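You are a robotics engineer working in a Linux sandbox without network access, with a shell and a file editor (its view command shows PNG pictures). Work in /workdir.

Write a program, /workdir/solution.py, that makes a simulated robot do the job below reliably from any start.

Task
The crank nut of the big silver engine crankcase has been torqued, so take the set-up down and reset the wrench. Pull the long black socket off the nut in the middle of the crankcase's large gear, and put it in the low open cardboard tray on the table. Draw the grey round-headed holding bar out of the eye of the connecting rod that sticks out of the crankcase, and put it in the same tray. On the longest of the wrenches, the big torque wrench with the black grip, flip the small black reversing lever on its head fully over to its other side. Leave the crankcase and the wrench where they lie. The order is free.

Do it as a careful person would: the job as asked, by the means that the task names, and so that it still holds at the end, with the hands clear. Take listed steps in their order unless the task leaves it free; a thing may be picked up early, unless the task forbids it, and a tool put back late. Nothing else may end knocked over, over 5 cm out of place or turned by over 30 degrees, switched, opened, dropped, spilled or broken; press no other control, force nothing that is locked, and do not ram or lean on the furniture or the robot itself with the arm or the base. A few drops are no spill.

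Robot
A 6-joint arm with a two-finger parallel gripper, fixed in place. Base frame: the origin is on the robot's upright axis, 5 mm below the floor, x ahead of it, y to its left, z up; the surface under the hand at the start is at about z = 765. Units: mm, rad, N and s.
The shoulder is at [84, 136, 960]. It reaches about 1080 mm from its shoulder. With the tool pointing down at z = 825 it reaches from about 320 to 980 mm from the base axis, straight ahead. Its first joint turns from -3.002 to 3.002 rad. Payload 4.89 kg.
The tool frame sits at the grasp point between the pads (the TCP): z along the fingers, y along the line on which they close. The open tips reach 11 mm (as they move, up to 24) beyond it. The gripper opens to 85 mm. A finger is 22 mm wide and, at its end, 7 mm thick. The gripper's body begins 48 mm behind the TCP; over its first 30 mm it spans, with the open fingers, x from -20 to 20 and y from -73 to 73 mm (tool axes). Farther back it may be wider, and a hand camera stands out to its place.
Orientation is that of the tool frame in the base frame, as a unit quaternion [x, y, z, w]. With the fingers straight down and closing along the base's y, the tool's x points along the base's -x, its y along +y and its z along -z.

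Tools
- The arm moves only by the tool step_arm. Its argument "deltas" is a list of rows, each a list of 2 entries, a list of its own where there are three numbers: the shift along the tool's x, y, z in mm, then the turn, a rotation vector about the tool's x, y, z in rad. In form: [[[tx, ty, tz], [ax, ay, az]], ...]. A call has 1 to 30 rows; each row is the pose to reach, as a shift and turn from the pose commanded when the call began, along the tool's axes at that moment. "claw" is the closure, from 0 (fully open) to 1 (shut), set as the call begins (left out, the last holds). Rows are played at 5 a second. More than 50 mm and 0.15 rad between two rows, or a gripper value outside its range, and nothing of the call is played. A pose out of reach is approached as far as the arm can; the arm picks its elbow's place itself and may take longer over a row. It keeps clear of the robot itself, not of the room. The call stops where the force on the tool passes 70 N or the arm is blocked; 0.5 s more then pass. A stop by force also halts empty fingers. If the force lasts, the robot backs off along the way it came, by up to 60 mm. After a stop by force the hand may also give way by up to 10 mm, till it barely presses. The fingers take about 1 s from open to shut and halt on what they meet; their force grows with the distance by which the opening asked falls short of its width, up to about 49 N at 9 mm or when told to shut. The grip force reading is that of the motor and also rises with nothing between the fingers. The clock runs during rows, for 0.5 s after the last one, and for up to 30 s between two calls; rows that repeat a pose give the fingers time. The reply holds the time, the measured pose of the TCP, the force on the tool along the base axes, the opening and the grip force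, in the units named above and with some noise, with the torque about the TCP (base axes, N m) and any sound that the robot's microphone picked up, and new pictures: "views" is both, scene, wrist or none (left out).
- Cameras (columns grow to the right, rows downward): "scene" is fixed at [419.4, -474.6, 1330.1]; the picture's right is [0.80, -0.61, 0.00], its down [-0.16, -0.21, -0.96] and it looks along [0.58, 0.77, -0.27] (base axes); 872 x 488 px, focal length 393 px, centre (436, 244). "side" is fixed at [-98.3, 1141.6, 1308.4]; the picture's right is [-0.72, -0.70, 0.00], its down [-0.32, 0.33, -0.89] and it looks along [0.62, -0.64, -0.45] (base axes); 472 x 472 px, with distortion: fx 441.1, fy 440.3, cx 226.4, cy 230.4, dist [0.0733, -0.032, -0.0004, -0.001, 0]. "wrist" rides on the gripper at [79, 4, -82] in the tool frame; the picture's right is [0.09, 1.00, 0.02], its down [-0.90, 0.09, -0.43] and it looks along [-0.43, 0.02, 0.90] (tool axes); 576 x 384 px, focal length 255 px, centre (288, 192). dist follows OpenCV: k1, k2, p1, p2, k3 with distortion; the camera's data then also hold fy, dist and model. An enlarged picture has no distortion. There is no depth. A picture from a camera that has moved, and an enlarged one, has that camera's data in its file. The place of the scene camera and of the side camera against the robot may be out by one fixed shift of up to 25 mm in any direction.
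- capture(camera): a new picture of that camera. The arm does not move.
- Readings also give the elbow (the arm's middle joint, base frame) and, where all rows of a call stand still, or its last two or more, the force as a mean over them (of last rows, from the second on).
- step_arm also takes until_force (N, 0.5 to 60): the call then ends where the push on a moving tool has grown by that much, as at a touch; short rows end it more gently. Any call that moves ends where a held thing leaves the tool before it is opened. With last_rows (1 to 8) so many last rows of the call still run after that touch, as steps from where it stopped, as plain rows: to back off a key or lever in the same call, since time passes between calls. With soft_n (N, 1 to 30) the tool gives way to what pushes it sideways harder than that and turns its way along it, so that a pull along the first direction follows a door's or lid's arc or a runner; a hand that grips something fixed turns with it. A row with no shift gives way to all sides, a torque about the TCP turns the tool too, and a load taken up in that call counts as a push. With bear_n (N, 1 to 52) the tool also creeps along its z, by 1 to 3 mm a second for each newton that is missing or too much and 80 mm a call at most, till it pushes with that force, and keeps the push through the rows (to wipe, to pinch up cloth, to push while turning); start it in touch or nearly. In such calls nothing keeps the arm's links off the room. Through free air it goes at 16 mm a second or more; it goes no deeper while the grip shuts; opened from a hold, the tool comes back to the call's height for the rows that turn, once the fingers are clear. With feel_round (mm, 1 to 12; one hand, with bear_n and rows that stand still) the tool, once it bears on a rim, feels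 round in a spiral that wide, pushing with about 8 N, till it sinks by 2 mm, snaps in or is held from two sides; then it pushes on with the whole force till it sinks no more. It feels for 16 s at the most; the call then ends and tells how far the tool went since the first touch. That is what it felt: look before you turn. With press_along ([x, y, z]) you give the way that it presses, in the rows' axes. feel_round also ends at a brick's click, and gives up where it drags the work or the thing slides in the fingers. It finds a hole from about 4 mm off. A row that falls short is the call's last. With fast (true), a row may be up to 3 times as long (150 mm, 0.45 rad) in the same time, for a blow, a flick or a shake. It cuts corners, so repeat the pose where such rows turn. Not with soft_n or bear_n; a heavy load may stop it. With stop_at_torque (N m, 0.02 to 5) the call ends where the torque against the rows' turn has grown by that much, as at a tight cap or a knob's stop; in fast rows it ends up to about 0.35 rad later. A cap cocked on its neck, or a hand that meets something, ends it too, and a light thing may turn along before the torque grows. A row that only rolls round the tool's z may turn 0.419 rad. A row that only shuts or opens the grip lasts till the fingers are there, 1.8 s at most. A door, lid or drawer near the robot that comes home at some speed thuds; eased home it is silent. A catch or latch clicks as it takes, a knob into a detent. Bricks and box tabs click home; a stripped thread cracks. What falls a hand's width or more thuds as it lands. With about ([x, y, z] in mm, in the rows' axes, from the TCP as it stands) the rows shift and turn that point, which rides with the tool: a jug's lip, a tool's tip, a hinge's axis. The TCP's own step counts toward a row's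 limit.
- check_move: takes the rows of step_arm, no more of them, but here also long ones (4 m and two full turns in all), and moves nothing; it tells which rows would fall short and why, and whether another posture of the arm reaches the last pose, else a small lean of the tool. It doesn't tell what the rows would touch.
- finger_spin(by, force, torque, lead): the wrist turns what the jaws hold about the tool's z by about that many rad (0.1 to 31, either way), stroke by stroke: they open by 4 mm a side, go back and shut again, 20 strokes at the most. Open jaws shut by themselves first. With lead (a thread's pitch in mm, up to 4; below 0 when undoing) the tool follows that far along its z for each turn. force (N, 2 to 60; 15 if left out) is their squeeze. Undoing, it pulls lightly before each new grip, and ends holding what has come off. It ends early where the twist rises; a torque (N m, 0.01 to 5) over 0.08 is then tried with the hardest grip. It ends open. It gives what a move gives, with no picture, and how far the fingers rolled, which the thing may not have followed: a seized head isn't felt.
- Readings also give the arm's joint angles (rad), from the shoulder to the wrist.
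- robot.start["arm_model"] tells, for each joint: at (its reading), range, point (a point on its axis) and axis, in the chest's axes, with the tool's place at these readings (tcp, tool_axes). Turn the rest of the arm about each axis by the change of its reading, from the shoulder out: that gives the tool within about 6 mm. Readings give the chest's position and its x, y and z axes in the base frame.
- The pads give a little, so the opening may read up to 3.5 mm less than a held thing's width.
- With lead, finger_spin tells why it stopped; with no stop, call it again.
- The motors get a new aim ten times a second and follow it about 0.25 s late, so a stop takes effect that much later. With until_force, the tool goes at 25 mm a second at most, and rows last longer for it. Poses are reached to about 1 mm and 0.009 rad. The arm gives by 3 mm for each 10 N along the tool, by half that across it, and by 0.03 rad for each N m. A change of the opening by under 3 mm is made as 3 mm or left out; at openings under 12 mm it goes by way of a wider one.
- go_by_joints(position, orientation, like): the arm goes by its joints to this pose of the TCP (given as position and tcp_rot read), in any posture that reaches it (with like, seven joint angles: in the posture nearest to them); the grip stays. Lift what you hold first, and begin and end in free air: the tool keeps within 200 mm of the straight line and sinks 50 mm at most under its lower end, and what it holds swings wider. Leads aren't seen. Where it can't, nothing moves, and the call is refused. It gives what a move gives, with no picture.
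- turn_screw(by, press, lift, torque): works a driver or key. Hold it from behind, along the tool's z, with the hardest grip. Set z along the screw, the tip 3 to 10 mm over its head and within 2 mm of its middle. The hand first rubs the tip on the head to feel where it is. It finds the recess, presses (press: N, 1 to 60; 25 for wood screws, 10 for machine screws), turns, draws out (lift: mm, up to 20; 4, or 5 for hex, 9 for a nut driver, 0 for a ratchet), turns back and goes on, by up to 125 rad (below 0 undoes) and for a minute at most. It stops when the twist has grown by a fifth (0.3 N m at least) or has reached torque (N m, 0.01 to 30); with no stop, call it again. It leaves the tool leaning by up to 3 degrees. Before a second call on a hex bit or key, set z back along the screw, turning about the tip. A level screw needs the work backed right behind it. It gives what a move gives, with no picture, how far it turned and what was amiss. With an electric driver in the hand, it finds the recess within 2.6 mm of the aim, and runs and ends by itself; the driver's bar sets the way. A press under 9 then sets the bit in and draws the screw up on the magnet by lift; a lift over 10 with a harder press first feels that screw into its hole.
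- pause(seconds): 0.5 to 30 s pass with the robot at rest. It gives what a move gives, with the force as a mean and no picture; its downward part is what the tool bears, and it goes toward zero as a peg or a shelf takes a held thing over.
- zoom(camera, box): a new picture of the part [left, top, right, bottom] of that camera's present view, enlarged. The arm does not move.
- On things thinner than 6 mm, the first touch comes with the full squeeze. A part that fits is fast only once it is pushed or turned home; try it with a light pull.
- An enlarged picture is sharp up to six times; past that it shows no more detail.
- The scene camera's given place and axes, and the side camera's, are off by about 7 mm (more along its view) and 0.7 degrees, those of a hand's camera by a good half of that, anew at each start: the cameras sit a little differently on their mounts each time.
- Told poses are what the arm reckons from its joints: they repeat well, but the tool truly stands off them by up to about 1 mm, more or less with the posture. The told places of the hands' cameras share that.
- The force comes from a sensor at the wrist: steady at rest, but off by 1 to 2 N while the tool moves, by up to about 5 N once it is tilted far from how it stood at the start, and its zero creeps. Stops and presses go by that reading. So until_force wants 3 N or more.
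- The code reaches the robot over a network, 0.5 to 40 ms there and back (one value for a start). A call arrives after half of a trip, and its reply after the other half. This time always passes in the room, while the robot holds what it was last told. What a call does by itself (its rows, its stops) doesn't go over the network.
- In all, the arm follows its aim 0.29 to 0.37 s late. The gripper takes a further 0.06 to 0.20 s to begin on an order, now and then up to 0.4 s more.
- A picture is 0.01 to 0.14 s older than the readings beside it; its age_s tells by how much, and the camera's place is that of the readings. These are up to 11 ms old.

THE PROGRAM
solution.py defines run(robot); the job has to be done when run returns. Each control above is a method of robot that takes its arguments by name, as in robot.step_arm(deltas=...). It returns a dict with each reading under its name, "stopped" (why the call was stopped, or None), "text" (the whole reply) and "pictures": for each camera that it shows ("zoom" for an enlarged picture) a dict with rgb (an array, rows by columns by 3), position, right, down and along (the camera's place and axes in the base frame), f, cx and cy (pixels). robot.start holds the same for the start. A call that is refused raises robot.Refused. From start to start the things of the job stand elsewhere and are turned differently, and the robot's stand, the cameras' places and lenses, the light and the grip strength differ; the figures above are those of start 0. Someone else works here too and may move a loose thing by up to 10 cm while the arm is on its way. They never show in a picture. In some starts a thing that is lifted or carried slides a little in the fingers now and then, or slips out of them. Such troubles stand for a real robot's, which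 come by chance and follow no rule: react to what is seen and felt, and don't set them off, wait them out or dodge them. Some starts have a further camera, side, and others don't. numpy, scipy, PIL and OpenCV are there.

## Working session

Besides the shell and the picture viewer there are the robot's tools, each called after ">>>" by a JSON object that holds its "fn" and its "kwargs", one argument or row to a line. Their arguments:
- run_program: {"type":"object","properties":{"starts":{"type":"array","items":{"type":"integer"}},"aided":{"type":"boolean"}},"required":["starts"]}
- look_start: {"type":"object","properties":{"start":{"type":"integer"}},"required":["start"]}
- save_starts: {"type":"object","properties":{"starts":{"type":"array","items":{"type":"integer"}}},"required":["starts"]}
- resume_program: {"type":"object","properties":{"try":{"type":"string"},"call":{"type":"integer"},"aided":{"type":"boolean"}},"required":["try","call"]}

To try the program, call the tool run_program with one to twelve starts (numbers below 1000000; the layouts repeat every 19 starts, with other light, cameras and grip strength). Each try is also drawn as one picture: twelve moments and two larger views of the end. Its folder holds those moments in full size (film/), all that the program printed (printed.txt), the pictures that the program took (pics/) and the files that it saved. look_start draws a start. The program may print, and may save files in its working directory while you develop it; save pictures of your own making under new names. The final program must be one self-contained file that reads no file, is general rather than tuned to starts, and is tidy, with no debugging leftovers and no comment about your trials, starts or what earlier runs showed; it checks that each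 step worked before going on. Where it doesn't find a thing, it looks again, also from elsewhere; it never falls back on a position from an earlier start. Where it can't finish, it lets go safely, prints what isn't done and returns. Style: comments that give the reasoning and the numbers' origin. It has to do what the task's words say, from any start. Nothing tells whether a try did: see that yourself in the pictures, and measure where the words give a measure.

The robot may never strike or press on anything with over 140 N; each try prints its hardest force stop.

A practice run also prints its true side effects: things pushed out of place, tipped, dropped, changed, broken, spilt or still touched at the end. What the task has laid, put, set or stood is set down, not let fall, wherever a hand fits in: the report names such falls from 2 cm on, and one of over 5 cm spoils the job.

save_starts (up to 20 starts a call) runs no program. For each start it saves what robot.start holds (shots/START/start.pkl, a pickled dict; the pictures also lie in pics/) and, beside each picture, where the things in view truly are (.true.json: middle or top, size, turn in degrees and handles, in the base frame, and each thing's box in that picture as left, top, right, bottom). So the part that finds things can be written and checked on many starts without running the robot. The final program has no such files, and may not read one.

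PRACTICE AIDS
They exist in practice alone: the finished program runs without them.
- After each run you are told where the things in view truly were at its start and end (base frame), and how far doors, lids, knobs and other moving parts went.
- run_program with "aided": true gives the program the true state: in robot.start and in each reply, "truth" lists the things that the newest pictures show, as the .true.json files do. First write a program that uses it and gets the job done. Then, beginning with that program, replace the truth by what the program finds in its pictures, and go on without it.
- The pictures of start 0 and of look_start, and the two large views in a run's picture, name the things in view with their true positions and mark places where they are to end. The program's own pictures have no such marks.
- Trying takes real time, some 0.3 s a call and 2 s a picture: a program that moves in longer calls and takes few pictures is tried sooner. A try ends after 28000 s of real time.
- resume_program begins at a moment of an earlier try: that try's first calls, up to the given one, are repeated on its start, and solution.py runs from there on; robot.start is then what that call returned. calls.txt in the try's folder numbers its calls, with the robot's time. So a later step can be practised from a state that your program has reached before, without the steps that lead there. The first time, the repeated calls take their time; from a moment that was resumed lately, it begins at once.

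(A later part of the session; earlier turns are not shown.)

```bash
cd /workdir; cut -c1-210 runs/008_start101/log.txt; grep -v '^  ' runs/008_start103/log.txt | cut -c1-200
```

```text
   TRUE deep socket [828.0, 134.0, 960.0] -114.00 152
   TRUE card tray [523.0, 612.0, 764.0] 152.00 None
   TRUE crank holding bar [816.0, 31.0, 898.0] -118.00 34
   TRUE large torque wrench [758.0, 235.0, 774.0] -123.00 1
   TRUE engine crankcase [930.0, 249.0, 853.0] -114.00 27
  #1 t=2.5 n=9 {} [510.8, 229.6, 1332.0] F [-0.3, 0.6, 0.6] w 85.20 g 0.10 
crankcase swing 0 [(0.6598038312257488, array([838.16, 115.91, 921.5 ,   5.7 ])), (0.46312350580232814, array([829.7 ,  -8.21, 921.5 ,   5.85]))]
  #3 t=7.2 n=12 {} [777.9, 163.9, 1121.4] F [0.2, 0.3, 0.0] w 85.20 g 0.10 
holes [0, 1, 2, 3, 4, 5, 6, 7, 8]
adjust 0.08 [844.27 119.69 916.  ] [ 0.    0.   -0.    1.26  0.05 -0.26]
  #5 t=11.4 n=17 {} [767.6, 176.3, 1108.8] F [0.0, -0.3, 0.3] w 85.20 g 0.00 
holes [0, 1, 2, 3, 4, 5, 6, 8]
adjust 0.10 [848.08 121.74 916.83] [-2.42  0.95 -0.57 -2.25  4.97 -0.02]
  #7 t=18.2 n=30 {} [727.7, 128.9, 1099.0] F [-0.1, -0.2, 0.0] w 85.20 g 0.10 
  #8 t=19.1 n=1 {} [727.8, 129.1, 1100.4] F [0.1, -0.3, 0.1] w 85.20 g 0.10 
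holes [0, 1, 2, 3, 4, 6, 7, 8]
adjust 0.10 [848.19 121.68 916.41] [-2.41  1.22 -0.23 -2.43  3.97 -2.13]
  #10 t=23.5 n=18 {} [740.5, 22.4, 1079.8] F [-0.7, -0.6, 0.2] w 85.20 g 0.10 
holes [1, 2, 4, 7, 8]
adjust 0.10 [848.25 121.68 916.41] [-2.44  0.69 -0.34 -2.24  5.55 -2.07]
socket top 0.60 [-2.48  0.24 86.1   0.  ]
bar hole 0.88 [-0.52  0.05  0.    0.  ]
  #12 t=26.6 n=11 {} [559.2, 77.3, 1326.0] F [0.0, -0.3, 0.1] w 85.20 g 0.00 
tray swing 0 [(0.6257365638183295, array([533.13, 597.68, 759.91,   2.62])), (0.47710668951486096, array([867.56, 363.36, 759.91,  -0.12]))]
  #14 t=30.8 n=16 {} [506.5, 563.8, 1180.7] F [-0.7, -0.4, -0.1] w 85.20 g 0.10 
tray 0.60 [525.87 611.13 759.91   2.63   1.02]
  #16 t=35.9 n=17 {} [769.8, 169.8, 1100.4] F [-0.6, 0.1, 0.1] w 85.20 g 0.00 
  #17 t=37.1 n=3 {} [770.0, 170.7, 1043.4] F [-0.2, -0.3, 0.3] w 85.20 g 0.00 
check case 0.58 [0.89 0.74 0.   0.  ]
  #19 t=39.4 n=5 {'claw': 0.3529411764705882} [770.0, 170.6, 1043.4] F [-0.2, -0.3, 0.1] w 55.20 g 0.00 
  #20 t=40.6 n=3 {} [793.0, 156.9, 1014.0] F [-0.1, -0.9, 0.2] w 55.20 g 0.20 
  #21 t=43.6 n=12 {'until_force': 8} [820.7, 139.5, 976.0] F [-0.6, -0.1, 0.7] w 55.20 g 0.00 
  #22 t=46.0 n=5 {'claw': 1.0} [820.6, 139.4, 976.2] F [-1.0, -0.7, 1.4] w 35.70 g 80.80 
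   TRUE deep socket [806.0, 148.0, 1014.0] -114.00 153
  #23 t=49.3 n=13 {'until_force': 40} [797.6, 152.8, 1029.5] F [0.0, -1.0, -1.9] w 35.70 g 80.60 
   TRUE deep socket [775.0, 167.0, 1086.0] -114.00 153
  #24 t=50.7 n=4 {} [767.0, 171.9, 1101.7] F [0.2, -1.0, -2.2] w 35.70 g 80.80 
   TRUE deep socket [500.0, 577.0, 1163.0] -30.00 172
  #25 t=54.7 n=17 {} [501.2, 576.8, 1181.3] F [0.3, -0.1, -1.4] w 35.70 g 80.60 
tray 0.56 [526.2  610.64 759.91   2.63   1.02]
   TRUE deep socket [502.0, 660.0, 1082.0] -28.00 179
  #27 t=57.4 n=6 {} [500.8, 659.1, 1100.5] F [-0.3, -1.8, -2.2] w 35.70 g 80.60 
   TRUE deep socket [503.0, 660.0, 895.0] -29.00 179
  #28 t=59.7 n=8 {} [501.9, 658.3, 913.8] F [-0.3, -0.4, -2.7] w 35.70 g 80.00 
   TRUE deep socket [503.0, 660.0, 835.0] -29.00 179
  #29 t=60.9 n=3 {} [501.9, 658.7, 853.4] F [-0.7, -1.2, -1.6] w 35.70 g 81.30 
   TRUE deep socket [503.0, 661.0, 803.0] -29.00 179
  #30 t=64.0 n=21 {'until_force': 4} [501.7, 659.2, 821.6] F [-0.1, -0.3, -2.1] w 35.70 g 80.60 ["stopped in row 13: the force on the tool changed by as much as was asked; the commanded pose now lies on the row
H 57.69
  #32 t=66.1 n=5 {'claw': 0.4117647058823529} [501.8, 659.3, 821.6] F [-0.6, -0.2, 0.3] w 49.50 g 0.00 
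  #33 t=67.3 n=3 {} [492.0, 647.1, 879.6] F [-0.3, -1.0, 0.3] w 49.50 g 0.10 
  #34 t=69.7 n=9 {} [491.8, 646.2, 1100.5] F [0.2, -0.4, -0.5] w 49.50 g 0.10 
  #35 t=74.5 n=21 {} [798.3, 41.1, 1097.8] F [0.1, -0.3, 0.1] w 49.50 g 0.10 
  #36 t=75.8 n=3 {} [797.4, 42.3, 1041.9] F [-0.2, -0.2, 0.4] w 49.50 g 0.00 
check case 0.69 [ 1.14 -0.76  0.    0.  ]
  #38 t=77.7 n=5 {'claw': 0.5176470588235293} [797.4, 42.3, 1042.0] F [0.3, -0.5, 0.5] w 40.80 g 0.10 
  #39 t=78.9 n=3 {} [797.8, 42.4, 992.1] F [-0.9, -0.2, 0.2] w 40.80 g 0.00 
  #40 t=81.9 n=12 {'until_force': 8} [798.8, 42.9, 941.4] F [0.1, 0.2, 0.8] w 40.80 g 0.10 
  #41 t=84.3 n=5 {'claw': 1.0} [798.7, 41.0, 941.4] F [-2.6, -4.4, 0.3] w 20.70 g 80.50 
   TRUE crank holding bar [790.0, 51.0, 949.0] -118.00 33
  #42 t=87.7 n=14 {'until_force': 40} [771.3, 60.8, 992.0] F [-0.4, -0.2, -2.6] w 20.70 g 80.80 
   TRUE crank holding bar [754.0, 77.0, 1016.0] -118.00 33
  #43 t=89.2 n=4 {} [735.4, 86.1, 1058.8] F [0.1, -0.1, -1.7] w 20.70 g 80.70 
   TRUE crank holding bar [514.0, 599.0, 1140.0] -39.00 40
  #44 t=93.4 n=18 {} [500.5, 576.9, 1179.8] F [0.3, -0.9, -2.0] w 20.70 g 80.80 
tray 0.57 [526.32 611.37 759.91   2.64   1.02]
   TRUE crank holding bar [565.0, 620.0, 1061.0] -29.00 42
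  #46 t=96.0 n=5 {} [552.1, 595.6, 1100.4] F [0.4, -0.5, -1.7] w 20.70 g 80.70 
   TRUE crank holding bar [566.0, 621.0, 895.0] -29.00 42
  #47 t=98.0 n=7 {} [552.9, 597.5, 934.0] F [0.1, 0.0, -1.7] w 20.70 g 80.70 
   TRUE crank holding bar [565.0, 620.0, 850.0] -30.00 41
  #48 t=99.2 n=3 {} [552.0, 596.0, 888.9] F [0.8, -0.8, -1.1] w 20.70 g 80.40 
   TRUE crank holding bar [565.0, 620.0, 812.0] -29.00 41
  #49 t=102.7 n=23 {'until_force': 3} [552.3, 596.5, 851.8] F [0.1, -1.0, -1.2] w 20.70 g 80.40 ["stopped in row 15: the force on the tool changed by as much as was asked; the commanded pose now lies on the row
H 87.89
  #51 t=104.4 n=5 {'claw': 0.7764705882352941} [552.3, 596.6, 851.8] F [-0.4, -1.3, -0.3] w 20.70 g 17.90 
   TRUE crank holding bar [554.0, 600.0, 780.0] -29.00 82
  #52 t=109.7 n=24 {'until_force': 16} [538.6, 572.2, 796.2] F [-0.4, -0.4, -1.9] w 20.70 g 19.30 ["stopped in row 24: the force on the tool changed by as much as was asked; the commanded pose now lies on the r
H 32.29
  #53 t=111.7 n=5 {'claw': 0.5294117647058824} [538.3, 571.5, 796.5] F [-0.5, 0.2, 0.2] w 40.80 g 0.00 
  #54 t=112.9 n=3 {} [534.0, 563.9, 856.2] F [-0.2, -0.3, 0.6] w 40.80 g 0.00 
  #55 t=115.5 n=10 {} [533.8, 563.3, 1099.5] F [0.4, -0.3, 0.2] w 40.80 g 0.00 
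  #56 t=117.2 n=5 {} [501.7, 576.9, 1181.0] F [-0.8, -1.0, 0.2] w 40.80 g 0.10 
tray 0.61 [526.12 610.92 759.91   2.63   1.02]
  #58 t=120.3 n=5 {'claw': 0.0} [501.8, 576.9, 1181.0] F [-0.7, -0.8, 0.5] w 85.20 g 0.10 
  #59 t=124.3 n=17 {} [560.7, 76.5, 1326.5] F [0.4, 0.0, 0.5] w 85.20 g 0.10 
big torque wrench swing 0 [(0.6664483095304499, array([718.4 , 172.98, 773.91,   0.99])), (0.569189504945344, array([ 747.6 , -189.1 ,  773.91,    3.27]))]
  #61 t=132.1 n=20 {} [798.9, 377.5, 1066.4] F [0.7, 0.6, 1.0] w 85.20 g 0.10 
head 0.80 [826.53 340.79 783.91   0.99]
lever 0.76 -25.61
  #63 t=136.2 n=16 {} [796.8, 326.7, 1100.3] F [0.3, -0.2, 0.2] w 85.20 g 0.10 
  #64 t=138.4 n=8 {} [823.9, 339.8, 893.3] F [0.3, 0.0, 0.3] w 85.20 g 0.00 
near 0.66 [ 0.08 -0.06 -0.44 -0.01] (0.5623013, array([826.46, 341.06, 783.91,   0.96]))
  #66 t=141.2 n=5 {'claw': 0.8117647058823529} [823.9, 339.9, 893.4] F [0.0, 0.1, 0.6] w 15.60 g 0.10 
  #67 t=142.6 n=4 {} [823.7, 339.9, 828.9] F [-0.1, 0.5, 1.6] w 15.60 g 0.10 
  #68 t=146.7 n=22 {'until_force': 4} [823.5, 339.0, 808.1] F [0.1, -0.2, 0.6] w 15.60 g 0.10 ["stopped in row 18: the force on the tool changed by as much as was asked; the commanded pose now lies on the row's
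H 24.62
  #69 t=147.7 n=2 {} [824.5, 339.1, 809.1] F [0.2, -0.2, 0.2] w 15.60 g 0.20 
  #70 t=149.7 n=5 {'claw': 0.9529411764705882} [824.5, 339.2, 809.1] F [0.3, -0.7, 0.6] w 7.20 g 69.70 
  #71 t=156.2 n=29 {'stop_at_torque': 0.4} [825.7, 338.3, 809.1] F [-0.4, -0.4, 0.4] w 6.90 g 68.40 ['heard: click']
  #72 t=158.0 n=5 {'claw': 0.8117647058823529} [826.6, 338.1, 809.0] F [0.0, -0.2, -0.1] w 16.50 g 0.00 
  #73 t=159.4 n=4 {} [826.1, 337.9, 869.4] F [-0.1, -0.1, 0.2] w 16.50 g 0.10 
  #74 t=161.8 n=9 {} [798.3, 326.4, 1099.4] F [-0.2, 0.1, -0.2] w 16.50 g 0.10 
  #75 t=164.5 n=5 {'claw': 0.0} [798.3, 326.4, 1099.4] F [-0.2, 0.4, -0.2] w 85.20 g 0.10 
  #76 t=166.7 n=8 {} [797.3, 377.3, 1065.8] F [0.4, 0.3, 0.0] w 85.20 g 0.10 
head 0.79 [826.41 340.34 783.91   1.  ]
lever 0.73 24.50
cpu 10.87
crankcase swing 0 [(0.47491079498567423, array([ 27.11, 530.86, 921.5 ,   4.46])), (0.4163670621058785, array([378.94, 968.59, 921.5 ,   3.87]))]
crankcase swing 0.40 [(0.41787803271390245, array([-12.6 , 512.78, 921.5 ,   4.21])), (0.37918142264790045, array([ 59.62, 772.46, 921.5 ,   0.86]))]
crankcase swing -0.40 [(0.6645685161882925, array([439.57, 716.27, 921.5 ,   0.35])), (0.5427099740729927, array([225.59, 404.59, 921.5 ,   1.41]))]
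holes [0, 1, 2, 3, 4, 5, 6, 7, 8]
adjust 0.08 [453.74 726.81 903.52] [ 0.    0.    0.    0.78 -1.13 -0.67]
holes [0, 1, 2, 3, 4, 5, 6, 8]
adjust 0.10 [456.58 729.14 904.21] [-3.51  0.01 -0.79  0.77 -2.97 -0.78]
holes [0, 1, 2, 3, 4, 6, 7, 8]
adjust 0.09 [455.46 729.18 906.98] [-2.51  0.16 -3.5  -0.04 -3.3  -2.61]
holes [1, 2, 3, 4, 6, 7, 8]
adjust 0.19 [455.73 729.07 907.08] [-3.03  0.3  -3.83  1.96 -3.98  7.41]
socket top 0.61 [-2.38  0.67 86.95  0.  ]
bar hole 0.87 [-0.18 -0.9   0.    0.  ]
tray swing 0 [(0.6266255338197331, array([ 83.14, 617.48, 750.58,   2.87])), (0.529339179009441, array([243.26, 827.93, 750.58,   1.21]))]
tray 0.63 [ 36.11 634.06 750.58   2.7    0.99]
tray 0.63 [ 36.05 633.42 750.58   2.7    0.98]
check case 0.43 [0.74 0.9  0.   0.  ]
tray 0.49 [ 36.07 632.93 750.58   2.7    0.99]
H 59.12
check case 0.70 [ 1.28 -0.69  0.    0.  ]
tray 0.60 [ 36.05 633.34 750.58   2.7    0.99]
H 88.62
H 34.72
tray 0.62 [ 35.94 632.9  750.58   2.7    0.99]
big torque wrench swing 0 [(0.6645297439535911, array([334.06, 662.63, 764.58,   1.89])), (0.5698437880243951, array([792.23, 680.57, 764.58,   0.76]))]
head 0.81 [270.85 848.69 774.58   1.88]
lever 0.77 -24.98
near 0.79 [ 0.2   0.16 -2.38  0.  ] (0.74781084, array([271.03, 847.64, 774.58,   1.88]))
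H 26.50
head 0.79 [271.4  849.09 774.58   1.88]
lever 0.70 26.19
cpu 13.56
```

>>> {"fn": "run_program", "kwargs": {
  "starts": [104,105,106,107,108,109,110,111]
}}

```text
start 104: the program ran to its end; ended at 183 s after 83 calls; force stops 0; side effects: none; picture: runs/009_start104/film.png
truly, at the start (base frame, mm): deep socket middle [784.0, 162.0, 956.0], turned -111.0 degrees; card tray top [503.0, 761.0, 760.0], turned 133.0 degrees; crank holding bar middle [777.0, 59.0, 894.0], turned -115.0 degrees
truly, at the end (base frame, mm): deep socket middle [557.0, 748.0, 799.0], turned -6.0 degrees; card tray top [503.0, 761.0, 760.0], turned 133.0 degrees; crank holding bar middle [490.0, 787.0, 774.0], turned -47.0 degrees; large torque wrench reversing lever middle [769.0, 361.0, 782.0], turned to 49.4 degrees (shut 0.0, open 50.0); large torque wrench square drive middle [782.0, 390.0, 787.0], turned to 0.0 degrees (shut 0.0, open 360.0); small torque wrench setting grip middle [678.0, 437.0, 773.0], turned to 0.0 degrees (shut 0.0, open 270.0); small idler gear middle [865.0, 171.0, 933.0], turned to -0.0 degrees (shut 0.0, open 360.0); crank nut middle [798.0, 154.0, 926.0], turned -111.0 degrees; can lid middle [840.0, 691.0, 938.0], turned -18.0 degrees; small torque wrench middle [816.0, 498.0, 773.0], turned -156.0 degrees; bubble wrap middle [823.0, 439.0, 759.0]; engine crankcase middle [879.0, 282.0, 849.0], turned -111.0 degrees; large starter gear middle [805.0, 151.0, 912.0], turned to 0.0 degrees (shut 0.0, open 360.0); taper punch middle [781.0, 514.0, 762.0], turned 113.0 degrees; extension bar middle [890.0, 492.0, 773.0], turned -156.0 degrees; large torque wrench middle [709.0, 257.0, 770.0], turned -119.0 degrees
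truly, parts that move: large torque wrench reversing lever turns from 0 (shut) to 50 (open) degrees: -0 at the start, -0 to 49.4 on the way, 49.4 at the end; large starter gear turns from 0 (shut) to 360 (open) degrees: 0 at the start, 0 to 0 on the way, 0 at the end; small idler gear turns from 0 (shut) to 360 (open) degrees: -0 at the start, -0 to -0 on the way, -0 at the end; crankshaft turns from 0 (shut) to 360 (open) degrees: -0.2 at the start, -0.2 to -0.2 on the way, -0.2 at the end; connecting rod turns from 0 (shut) to 360 (open) degrees: -12.3 at the start, -12.3 to -12.1 on the way, -12.3 at the end; cam chain turns from -100 (shut) to 100 (open) degrees: -1.5 at the start, -1.5 to -1.5 on the way, -1.5 at the end; cam chain turns from -100 (shut) to 100 (open) degrees: 1.4 at the start, 1.4 to 1.4 on the way, 1.4 at the end; chain tensioner guide turns from 0 (shut) to 12 (open) degrees: -0 at the start, -0 to -0 on the way, -0 at the end

start 105: the program ran to its end; ended at 182 s after 85 calls; force stops 0; side effects: none; picture: runs/009_start105/film.png
truly, at the start (base frame, mm): deep socket middle [749.0, -444.0, 953.0], turned -153.0 degrees; card tray top [745.0, 108.0, 756.0], turned -134.0 degrees; crank holding bar middle [674.0, -516.0, 891.0], turned -157.0 degrees; large torque wrench reversing lever middle [870.0, -281.0, 779.0], turned to -0.0 degrees (shut 0.0, open 50.0); low cardboard tray middle [745.0, 108.0, 778.0], turned -134.0 degrees
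truly, at the end (base frame, mm): deep socket middle [737.0, 161.0, 796.0], turned -68.0 degrees; card tray top [745.0, 108.0, 756.0], turned -134.0 degrees; crank holding bar middle [756.0, 74.0, 771.0], turned -44.0 degrees; large torque wrench reversing lever middle [871.0, -287.0, 779.0], turned to 50.0 degrees (shut 0.0, open 50.0); large torque wrench square drive middle [899.0, -274.0, 783.0], turned to -0.0 degrees (shut 0.0, open 360.0); crank nut middle [754.0, -459.0, 923.0], turned -153.0 degrees; small idler gear middle [815.0, -491.0, 929.0], turned to -0.0 degrees (shut 0.0, open 360.0); small torque wrench setting grip middle [854.0, -169.0, 769.0], turned to 0.0 degrees (shut 0.0, open 270.0); large starter gear middle [756.0, -466.0, 909.0], turned to 0.0 degrees (shut 0.0, open 360.0); engine crankcase middle [899.0, -419.0, 846.0], turned -153.0 degrees; bubble wrap middle [963.0, -264.0, 756.0]; small torque wrench middle [998.0, -217.0, 770.0], turned 161.0 degrees; can lid middle [1145.0, -89.0, 935.0], turned -60.0 degrees; taper punch middle [983.0, -181.0, 759.0], turned 71.0 degrees; large torque wrench middle [756.0, -322.0, 767.0], turned -162.0 degrees; extension bar middle [1049.0, -271.0, 770.0], turned 161.0 degrees
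truly, parts that move: large torque wrench reversing lever turns from 0 (shut) to 50 (open) degrees: -0 at the start, -0 to 50 on the way, 50 at the end; large starter gear turns from 0 (shut) to 360 (open) degrees: 0 at the start, 0 to 0 on the way, 0 at the end; small idler gear turns from 0 (shut) to 360 (open) degrees: -0 at the start, -0 to -0 on the way, -0 at the end; crankshaft turns from 0 (shut) to 360 (open) degrees: -0.2 at the start, -0.2 to -0.2 on the way, -0.2 at the end; connecting rod turns from 0 (shut) to 360 (open) degrees: -12.3 at the start, -12.3 to -12.3 on the way, -12.3 at the end; cam chain turns from -100 (shut) to 100 (open) degrees: -1.5 at the start, -1.5 to -1.5 on the way, -1.5 at the end; chain tensioner guide turns from 0 (shut) to 12 (open) degrees: -0 at the start, -0 to -0 on the way, -0 at the end; cam chain turns from -100 (shut) to 100 (open) degrees: 1.4 at the start, 1.4 to 1.4 on the way, 1.4 at the end

start 106: the program ran to its end; ended at 171 s after 77 calls; force stops 0; side effects: none; picture: runs/009_start106/film.png
truly, at the start (base frame, mm): deep socket middle [849.0, 193.0, 961.0], turned -112.0 degrees; card tray top [634.0, 715.0, 764.0], turned 1.0 degrees; crank holding bar middle [840.0, 89.0, 899.0], turned -115.0 degrees; large torque wrench reversing lever middle [833.0, 395.0, 787.0], turned to -0.0 degrees (shut 0.0, open 50.0); measuring jug middle [495.0, 438.0, 833.0], turned 60.0 degrees; lube cap middle [433.0, 611.0, 851.0], turned 107.0 degrees; assembly lube bottle middle [433.0, 611.0, 806.0], turned 107.0 degrees
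truly, at the end (base frame, mm): deep socket middle [582.0, 746.0, 803.0], turned -11.0 degrees; card tray top [634.0, 715.0, 764.0], turned 1.0 degrees; crank holding bar middle [658.0, 716.0, 779.0], turned 1.0 degrees; large torque wrench reversing lever middle [838.0, 392.0, 787.0], turned to 50.0 degrees (shut 0.0, open 50.0); large torque wrench square drive middle [851.0, 421.0, 791.0], turned to 0.0 degrees (shut 0.0, open 360.0); crank nut middle [863.0, 185.0, 930.0], turned -112.0 degrees; small idler gear middle [930.0, 201.0, 937.0], turned to -0.0 degrees (shut 0.0, open 360.0); small torque wrench setting grip middle [747.0, 470.0, 777.0], turned to 0.0 degrees (shut 0.0, open 270.0); large starter gear middle [869.0, 181.0, 916.0], turned to 0.0 degrees (shut 0.0, open 360.0); engine crankcase middle [945.0, 311.0, 853.0], turned -112.0 degrees; bubble wrap middle [892.0, 469.0, 763.0]; small torque wrench middle [886.0, 528.0, 777.0], turned -157.0 degrees; large torque wrench middle [775.0, 290.0, 775.0], turned -120.0 degrees; taper punch middle [852.0, 545.0, 767.0], turned 112.0 degrees; can lid middle [913.0, 721.0, 943.0], turned -19.0 degrees; crankshaft middle [887.0, 172.0, 876.0], turned to -0.2 degrees (shut 0.0, open 360.0)
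truly, parts that move: large torque wrench reversing lever turns from 0 (shut) to 50 (open) degrees: -0 at the start, -0 to 50 on the way, 50 at the end; large starter gear turns from 0 (shut) to 360 (open) degrees: 0 at the start, 0 to 0 on the way, 0 at the end; small idler gear turns from 0 (shut) to 360 (open) degrees: -0 at the start, -0 to -0 on the way, -0 at the end; crankshaft turns from 0 (shut) to 360 (open) degrees: -0.2 at the start, -0.2 to -0.2 on the way, -0.2 at the end; connecting rod turns from 0 (shut) to 360 (open) degrees: -12.3 at the start, -12.3 to -12.2 on the way, -12.3 at the end; cam chain turns from -100 (shut) to 100 (open) degrees: -1.5 at the start, -1.5 to -1.5 on the way, -1.5 at the end; chain tensioner guide turns from 0 (shut) to 12 (open) degrees: -0 at the start, -0 to -0 on the way, -0 at the end; cam chain turns from -100 (shut) to 100 (open) degrees: 1.4 at the start, 1.4 to 1.4 on the way, 1.4 at the end

start 107: the program ran to its end; ended at 162 s after 77 calls; force stops 0; side effects: none; picture: runs/009_start107/film.png
truly, at the start (base frame, mm): deep socket middle [612.0, 603.0, 954.0], turned -67.0 degrees; card tray top [50.0, 680.0, 758.0], turned -96.0 degrees; crank holding bar middle [679.0, 525.0, 892.0], turned -70.0 degrees; large torque wrench reversing lever middle [458.0, 735.0, 780.0], turned to 0.0 degrees (shut 0.0, open 50.0); large torque wrench setting grip middle [550.0, 384.0, 772.0], turned to 0.0 degrees (shut 0.0, open 270.0)
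truly, at the end (base frame, mm): deep socket middle [98.0, 709.0, 797.0], turned 20.0 degrees; card tray top [50.0, 680.0, 758.0], turned -96.0 degrees; crank holding bar middle [21.0, 685.0, 772.0], turned -6.0 degrees; large torque wrench reversing lever middle [464.0, 737.0, 780.0], turned to 50.0 degrees (shut 0.0, open 50.0); large torque wrench square drive middle [453.0, 767.0, 785.0], turned to -0.0 degrees (shut 0.0, open 360.0); small idler gear middle [664.0, 666.0, 930.0], turned to -0.0 degrees (shut 0.0, open 360.0); crank nut middle [628.0, 608.0, 924.0], turned -67.0 degrees; small torque wrench setting grip middle [344.0, 727.0, 770.0], turned to 0.0 degrees (shut 0.0, open 270.0); can lid middle [284.0, 1022.0, 936.0], turned 26.0 degrees; engine crankcase middle [597.0, 755.0, 847.0], turned -67.0 degrees; small torque wrench middle [402.0, 867.0, 771.0], turned -112.0 degrees; bubble wrap middle [447.0, 830.0, 757.0]; large starter gear middle [635.0, 610.0, 910.0], turned to 0.0 degrees (shut 0.0, open 360.0); taper punch middle [365.0, 855.0, 760.0], turned 157.0 degrees; extension bar middle [459.0, 914.0, 771.0], turned -112.0 degrees; large torque wrench middle [492.0, 621.0, 768.0], turned -75.0 degrees
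truly, parts that move: large torque wrench reversing lever turns from 0 (shut) to 50 (open) degrees: 0 at the start, 0 to 50 on the way, 50 at the end; large torque wrench setting grip turns from 0 (shut) to 270 (open) degrees: 0 at the start, 0 to 0 on the way, 0 at the end; large starter gear turns from 0 (shut) to 360 (open) degrees: 0 at the start, 0 to 0 on the way, 0 at the end; small idler gear turns from 0 (shut) to 360 (open) degrees: -0 at the start, -0 to -0 on the way, -0 at the end; crankshaft turns from 0 (shut) to 360 (open) degrees: -0.2 at the start, -0.2 to -0.2 on the way, -0.2 at the end; connecting rod turns from 0 (shut) to 360 (open) degrees: -12.3 at the start, -12.3 to -12.2 on the way, -12.3 at the end; cam chain turns from -100 (shut) to 100 (open) degrees: -1.5 at the start, -1.5 to -1.5 on the way, -1.5 at the end; cam chain turns from -100 (shut) to 100 (open) degrees: 1.4 at the start, 1.4 to 1.4 on the way, 1.4 at the end

start 108: the program ran to its end; ended at 167 s after 77 calls; force stops 0; side effects: none; picture: runs/009_start108/film.png
truly, at the start (base frame, mm): deep socket middle [586.0, 650.0, 963.0], turned -69.0 degrees; card tray top [116.0, 578.0, 767.0], turned 38.0 degrees; crank holding bar middle [650.0, 568.0, 901.0], turned -73.0 degrees; large torque wrench reversing lever middle [437.0, 788.0, 789.0], turned to -0.0 degrees (shut 0.0, open 50.0); lid middle [398.0, 413.0, 978.0], turned 157.0 degrees; motor oil bottle middle [398.0, 413.0, 874.0], turned 157.0 degrees
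truly, at the end (base frame, mm): deep socket middle [65.0, 576.0, 806.0], turned 2.0 degrees; card tray top [116.0, 578.0, 767.0], turned 38.0 degrees; crank holding bar middle [139.0, 602.0, 781.0], turned 39.0 degrees; large torque wrench reversing lever middle [444.0, 789.0, 789.0], turned to 50.0 degrees (shut 0.0, open 50.0); large torque wrench square drive middle [433.0, 819.0, 794.0], turned to -0.0 degrees (shut 0.0, open 360.0); small torque wrench setting grip middle [323.0, 784.0, 779.0], turned to 0.0 degrees (shut 0.0, open 270.0); small idler gear middle [640.0, 711.0, 939.0], turned to -0.0 degrees (shut 0.0, open 360.0); large starter gear middle [609.0, 655.0, 919.0], turned to 0.0 degrees (shut 0.0, open 360.0); engine crankcase middle [577.0, 802.0, 856.0], turned -69.0 degrees; bubble wrap middle [430.0, 883.0, 766.0]; small torque wrench middle [386.0, 922.0, 780.0], turned -115.0 degrees; taper punch middle [349.0, 911.0, 769.0], turned 155.0 degrees; large torque wrench middle [470.0, 672.0, 777.0], turned -76.0 degrees; extension bar middle [445.0, 967.0, 780.0], turned -115.0 degrees; crankshaft middle [628.0, 660.0, 878.0], turned to -0.2 degrees (shut 0.0, open 360.0); small ratchet middle [298.0, 973.0, 772.0], turned -122.0 degrees
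truly, parts that move: large torque wrench reversing lever turns from 0 (shut) to 50 (open) degrees: -0 at the start, -0 to 50 on the way, 50 at the end; large starter gear turns from 0 (shut) to 360 (open) degrees: 0 at the start, 0 to 0 on the way, 0 at the end; small idler gear turns from 0 (shut) to 360 (open) degrees: -0 at the start, -0 to -0 on the way, -0 at the end; crankshaft turns from 0 (shut) to 360 (open) degrees: -0.2 at the start, -0.2 to -0.2 on the way, -0.2 at the end; cam chain turns from -100 (shut) to 100 (open) degrees: 1.4 at the start, 1.4 to 1.4 on the way, 1.4 at the end; chain tensioner guide turns from 0 (shut) to 12 (open) degrees: -0 at the start, -0 to -0 on the way, -0 at the end; cam chain turns from -100 (shut) to 100 (open) degrees: -5.5 at the start, -5.6 to -5.5 on the way, -5.6 at the end; cam chain turns from -100 (shut) to 100 (open) degrees: -3.1 at the start, -3.1 to -3.1 on the way, -3.1 at the end

start 109: the program ran to its end; ended at 132 s after 64 calls; force stops 0; side effects: none; picture: runs/009_start109/film.png
truly, at the start (base frame, mm): deep socket middle [842.0, 96.0, 961.0], turned -114.0 degrees; card tray top [521.0, 724.0, 764.0], turned -65.0 degrees; crank holding bar middle [830.0, -6.0, 899.0], turned -117.0 degrees; large torque wrench reversing lever middle [833.0, 299.0, 787.0], turned to -0.0 degrees (shut 0.0, open 50.0); hand guard bracket middle [548.0, 446.0, 811.0], turned 25.0 degrees
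truly, at the end (base frame, mm): deep socket middle [566.0, 694.0, 803.0], turned -24.0 degrees; card tray top [521.0, 725.0, 764.0], turned -65.0 degrees; crank holding bar middle [506.0, 751.0, 779.0], turned -65.0 degrees; large torque wrench reversing lever middle [833.0, 299.0, 787.0], turned to -0.0 degrees (shut 0.0, open 50.0)
truly, parts that move: large torque wrench reversing lever turns from 0 (shut) to 50 (open) degrees: -0 at the start, -0 to -0 on the way, -0 at the end; large starter gear turns from 0 (shut) to 360 (open) degrees: 0 at the start, 0 to 0 on the way, 0 at the end; small idler gear turns from 0 (shut) to 360 (open) degrees: -0 at the start, -0 to -0 on the way, -0 at the end; crankshaft turns from 0 (shut) to 360 (open) degrees: -0.2 at the start, -0.2 to -0.2 on the way, -0.2 at the end; connecting rod turns from 0 (shut) to 360 (open) degrees: -12.3 at the start, -12.3 to -12.3 on the way, -12.3 at the end; cam chain turns from -100 (shut) to 100 (open) degrees: -1.5 at the start, -1.5 to -1.5 on the way, -1.5 at the end; chain tensioner guide turns from 0 (shut) to 12 (open) degrees: -0 at the start, -0 to -0 on the way, -0 at the end; cam chain turns from -100 (shut) to 100 (open) degrees: 1.4 at the start, 1.4 to 1.4 on the way, 1.4 at the end
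CRASH le "solution.py", line 672, in measure_head
    arm.aim(middle, 390, -UP, np.cross(UP, arm.outward(middle)))
    ~~~~~~~^^^^^^^^^^^^^^^^^^^^^^^^^^^^^^^^^^^^^^^^^^^^^^^^^^^^^
  File "solution.py", line 479, in aim
    raise Setback("a view is out of reach")
<run_path>.Setback: a view is out of reach

start 110: the program ran to its end; ended at 171 s after 77 calls; force stops 0; side effects: none; picture: runs/009_start110/film.png
truly, at the start (base frame, mm): deep socket middle [861.0, 68.0, 966.0], turned -106.0 degrees; card tray top [556.0, 658.0, 769.0], turned -120.0 degrees; crank holding bar middle [862.0, -36.0, 904.0], turned -110.0 degrees; large torque wrench reversing lever middle [826.0, 268.0, 792.0], turned to -0.0 degrees (shut 0.0, open 50.0); large torque wrench setting grip middle [673.0, -61.0, 784.0], turned to 0.0 degrees (shut 0.0, open 270.0); large starter gear middle [882.0, 58.0, 922.0], turned to 0.0 degrees (shut 0.0, open 360.0); connecting rod middle [873.0, -4.0, 882.0], turned to -12.3 degrees (shut 0.0, open 360.0)
truly, at the end (base frame, mm): deep socket middle [536.0, 709.0, 808.0], turned -29.0 degrees; card tray top [556.0, 658.0, 769.0], turned -120.0 degrees; crank holding bar middle [583.0, 648.0, 784.0], turned -30.0 degrees; large torque wrench reversing lever middle [831.0, 265.0, 792.0], turned to 50.0 degrees (shut 0.0, open 50.0); large torque wrench square drive middle [842.0, 295.0, 797.0], turned to 0.0 degrees (shut 0.0, open 360.0); small idler gear middle [941.0, 83.0, 942.0], turned to -0.0 degrees (shut 0.0, open 360.0); crank nut middle [876.0, 61.0, 936.0], turned -107.0 degrees; engine crankcase middle [946.0, 194.0, 859.0], turned -106.0 degrees; small torque wrench setting grip middle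 [733.0, 334.0, 782.0], turned to 0.0 degrees (shut 0.0, open 270.0); bubble wrap middle [878.0, 347.0, 769.0]; small torque wrench middle [867.0, 405.0, 783.0], turned -152.0 degrees; large starter gear middle [882.0, 58.0, 922.0], turned to 0.0 degrees (shut 0.0, open 360.0); can lid middle [876.0, 600.0, 948.0], turned -14.0 degrees; taper punch middle [831.0, 419.0, 773.0], turned 118.0 degrees; extension bar middle [941.0, 405.0, 783.0], turned -152.0 degrees; large torque wrench middle [779.0, 157.0, 780.0], turned -114.0 degrees
truly, parts that move: large torque wrench reversing lever turns from 0 (shut) to 50 (open) degrees: -0 at the start, -0 to 50 on the way, 50 at the end; large torque wrench setting grip turns from 0 (shut) to 270 (open) degrees: 0 at the start, 0 to 0 on the way, 0 at the end; large starter gear turns from 0 (shut) to 360 (open) degrees: 0 at the start, 0 to 0 on the way, 0 at the end; connecting rod turns from 0 (shut) to 360 (open) degrees: -12.3 at the start, -12.3 to -12 on the way, -12.3 at the end; small idler gear turns from 0 (shut) to 360 (open) degrees: -0 at the start, -0 to -0 on the way, -0 at the end; crankshaft turns from 0 (shut) to 360 (open) degrees: -0.2 at the start, -0.2 to -0.2 on the way, -0.2 at the end; cam chain turns from -100 (shut) to 100 (open) degrees: -1.5 at the start, -1.5 to -1.5 on the way, -1.5 at the end; cam chain turns from -100 (shut) to 100 (open) degrees: 1.4 at the start, 1.4 to 1.4 on the way, 1.4 at the end

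start 111: the program ran to its end; ended at 172 s after 79 calls; force stops 0; side effects: none; picture: runs/009_start111/film.png
truly, at the start (base frame, mm): deep socket middle [770.0, 274.0, 959.0], turned -106.0 degrees; card tray top [396.0, 764.0, 763.0], turned -172.0 degrees; crank holding bar middle [772.0, 170.0, 897.0], turned -109.0 degrees; large torque wrench reversing lever middle [733.0, 473.0, 785.0], turned to -0.0 degrees (shut 0.0, open 50.0); large starter gear middle [791.0, 265.0, 915.0], turned to 0.0 degrees (shut 0.0, open 360.0); connecting rod middle [783.0, 202.0, 875.0], turned to -12.3 degrees (shut 0.0, open 360.0); small idler gear middle [849.0, 290.0, 935.0], turned to -0.0 degrees (shut 0.0, open 360.0); crankshaft middle [810.0, 257.0, 875.0], turned to -0.2 degrees (shut 0.0, open 360.0); large torque wrench setting grip middle [584.0, 143.0, 777.0], turned to 0.0 degrees (shut 0.0, open 270.0); measuring jug middle [403.0, 427.0, 831.0], turned 143.0 degrees; cam chain middle [740.0, 171.0, 807.0], turned to -3.1 degrees (shut -100.0, open 100.0); cam chain middle [761.0, 170.0, 817.0], turned to -5.5 degrees (shut -100.0, open 100.0); cam chain middle [785.0, 168.0, 828.0], turned to 1.4 degrees (shut -100.0, open 100.0); cam chain middle [811.0, 166.0, 841.0], turned to -1.5 degrees (shut -100.0, open 100.0); chain tensioner guide middle [836.0, 120.0, 873.0], turned to -0.0 degrees (shut 0.0, open 12.0); large torque wrench middle [685.0, 363.0, 773.0], turned -115.0 degrees
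truly, at the end (base frame, mm): deep socket middle [349.0, 790.0, 802.0], turned -14.0 degrees; card tray top [396.0, 764.0, 763.0], turned -172.0 degrees; crank holding bar middle [426.0, 773.0, 777.0], turned 8.0 degrees; large torque wrench reversing lever middle [738.0, 470.0, 785.0], turned to 49.6 degrees (shut 0.0, open 50.0); large torque wrench square drive middle [748.0, 500.0, 790.0], turned to 0.0 degrees (shut 0.0, open 360.0); small idler gear middle [849.0, 290.0, 935.0], turned to -0.0 degrees (shut 0.0, open 360.0); crank nut middle [785.0, 267.0, 929.0], turned -106.0 degrees; large starter gear middle [791.0, 265.0, 915.0], turned to 0.0 degrees (shut 0.0, open 360.0); engine crankcase middle [854.0, 401.0, 852.0], turned -106.0 degrees; small torque wrench setting grip middle [640.0, 539.0, 776.0], turned to 0.0 degrees (shut 0.0, open 270.0); bubble wrap middle [784.0, 553.0, 762.0]; small torque wrench middle [772.0, 611.0, 776.0], turned -151.0 degrees; large torque wrench middle [687.0, 361.0, 773.0], turned -114.0 degrees; can lid middle [779.0, 806.0, 941.0], turned -13.0 degrees; taper punch middle [736.0, 624.0, 765.0], turned 118.0 degrees; crankshaft middle [810.0, 257.0, 875.0], turned to -0.2 degrees (shut 0.0, open 360.0)
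truly, parts that move: large torque wrench reversing lever turns from 0 (shut) to 50 (open) degrees: -0 at the start, -0 to 49.6 on the way, 49.6 at the end; large starter gear turns from 0 (shut) to 360 (open) degrees: 0 at the start, 0 to 0 on the way, 0 at the end; connecting rod turns from 0 (shut) to 360 (open) degrees: -12.3 at the start, -12.3 to -12.3 on the way, -12.3 at the end; small idler gear turns from 0 (shut) to 360 (open) degrees: -0 at the start, -0 to -0 on the way, -0 at the end; crankshaft turns from 0 (shut) to 360 (open) degrees: -0.2 at the start, -0.2 to -0.2 on the way, -0.2 at the end; large torque wrench setting grip turns from 0 (shut) to 270 (open) degrees: 0 at the start, 0 to 0 on the way, 0 at the end; cam chain turns from -100 (shut) to 100 (open) degrees: -3.1 at the start, -3.1 to -3.1 on the way, -3.1 at the end; cam chain turns from -100 (shut) to 100 (open) degrees: -5.5 at the start, -5.6 to -5.5 on the way, -5.6 at the end
```

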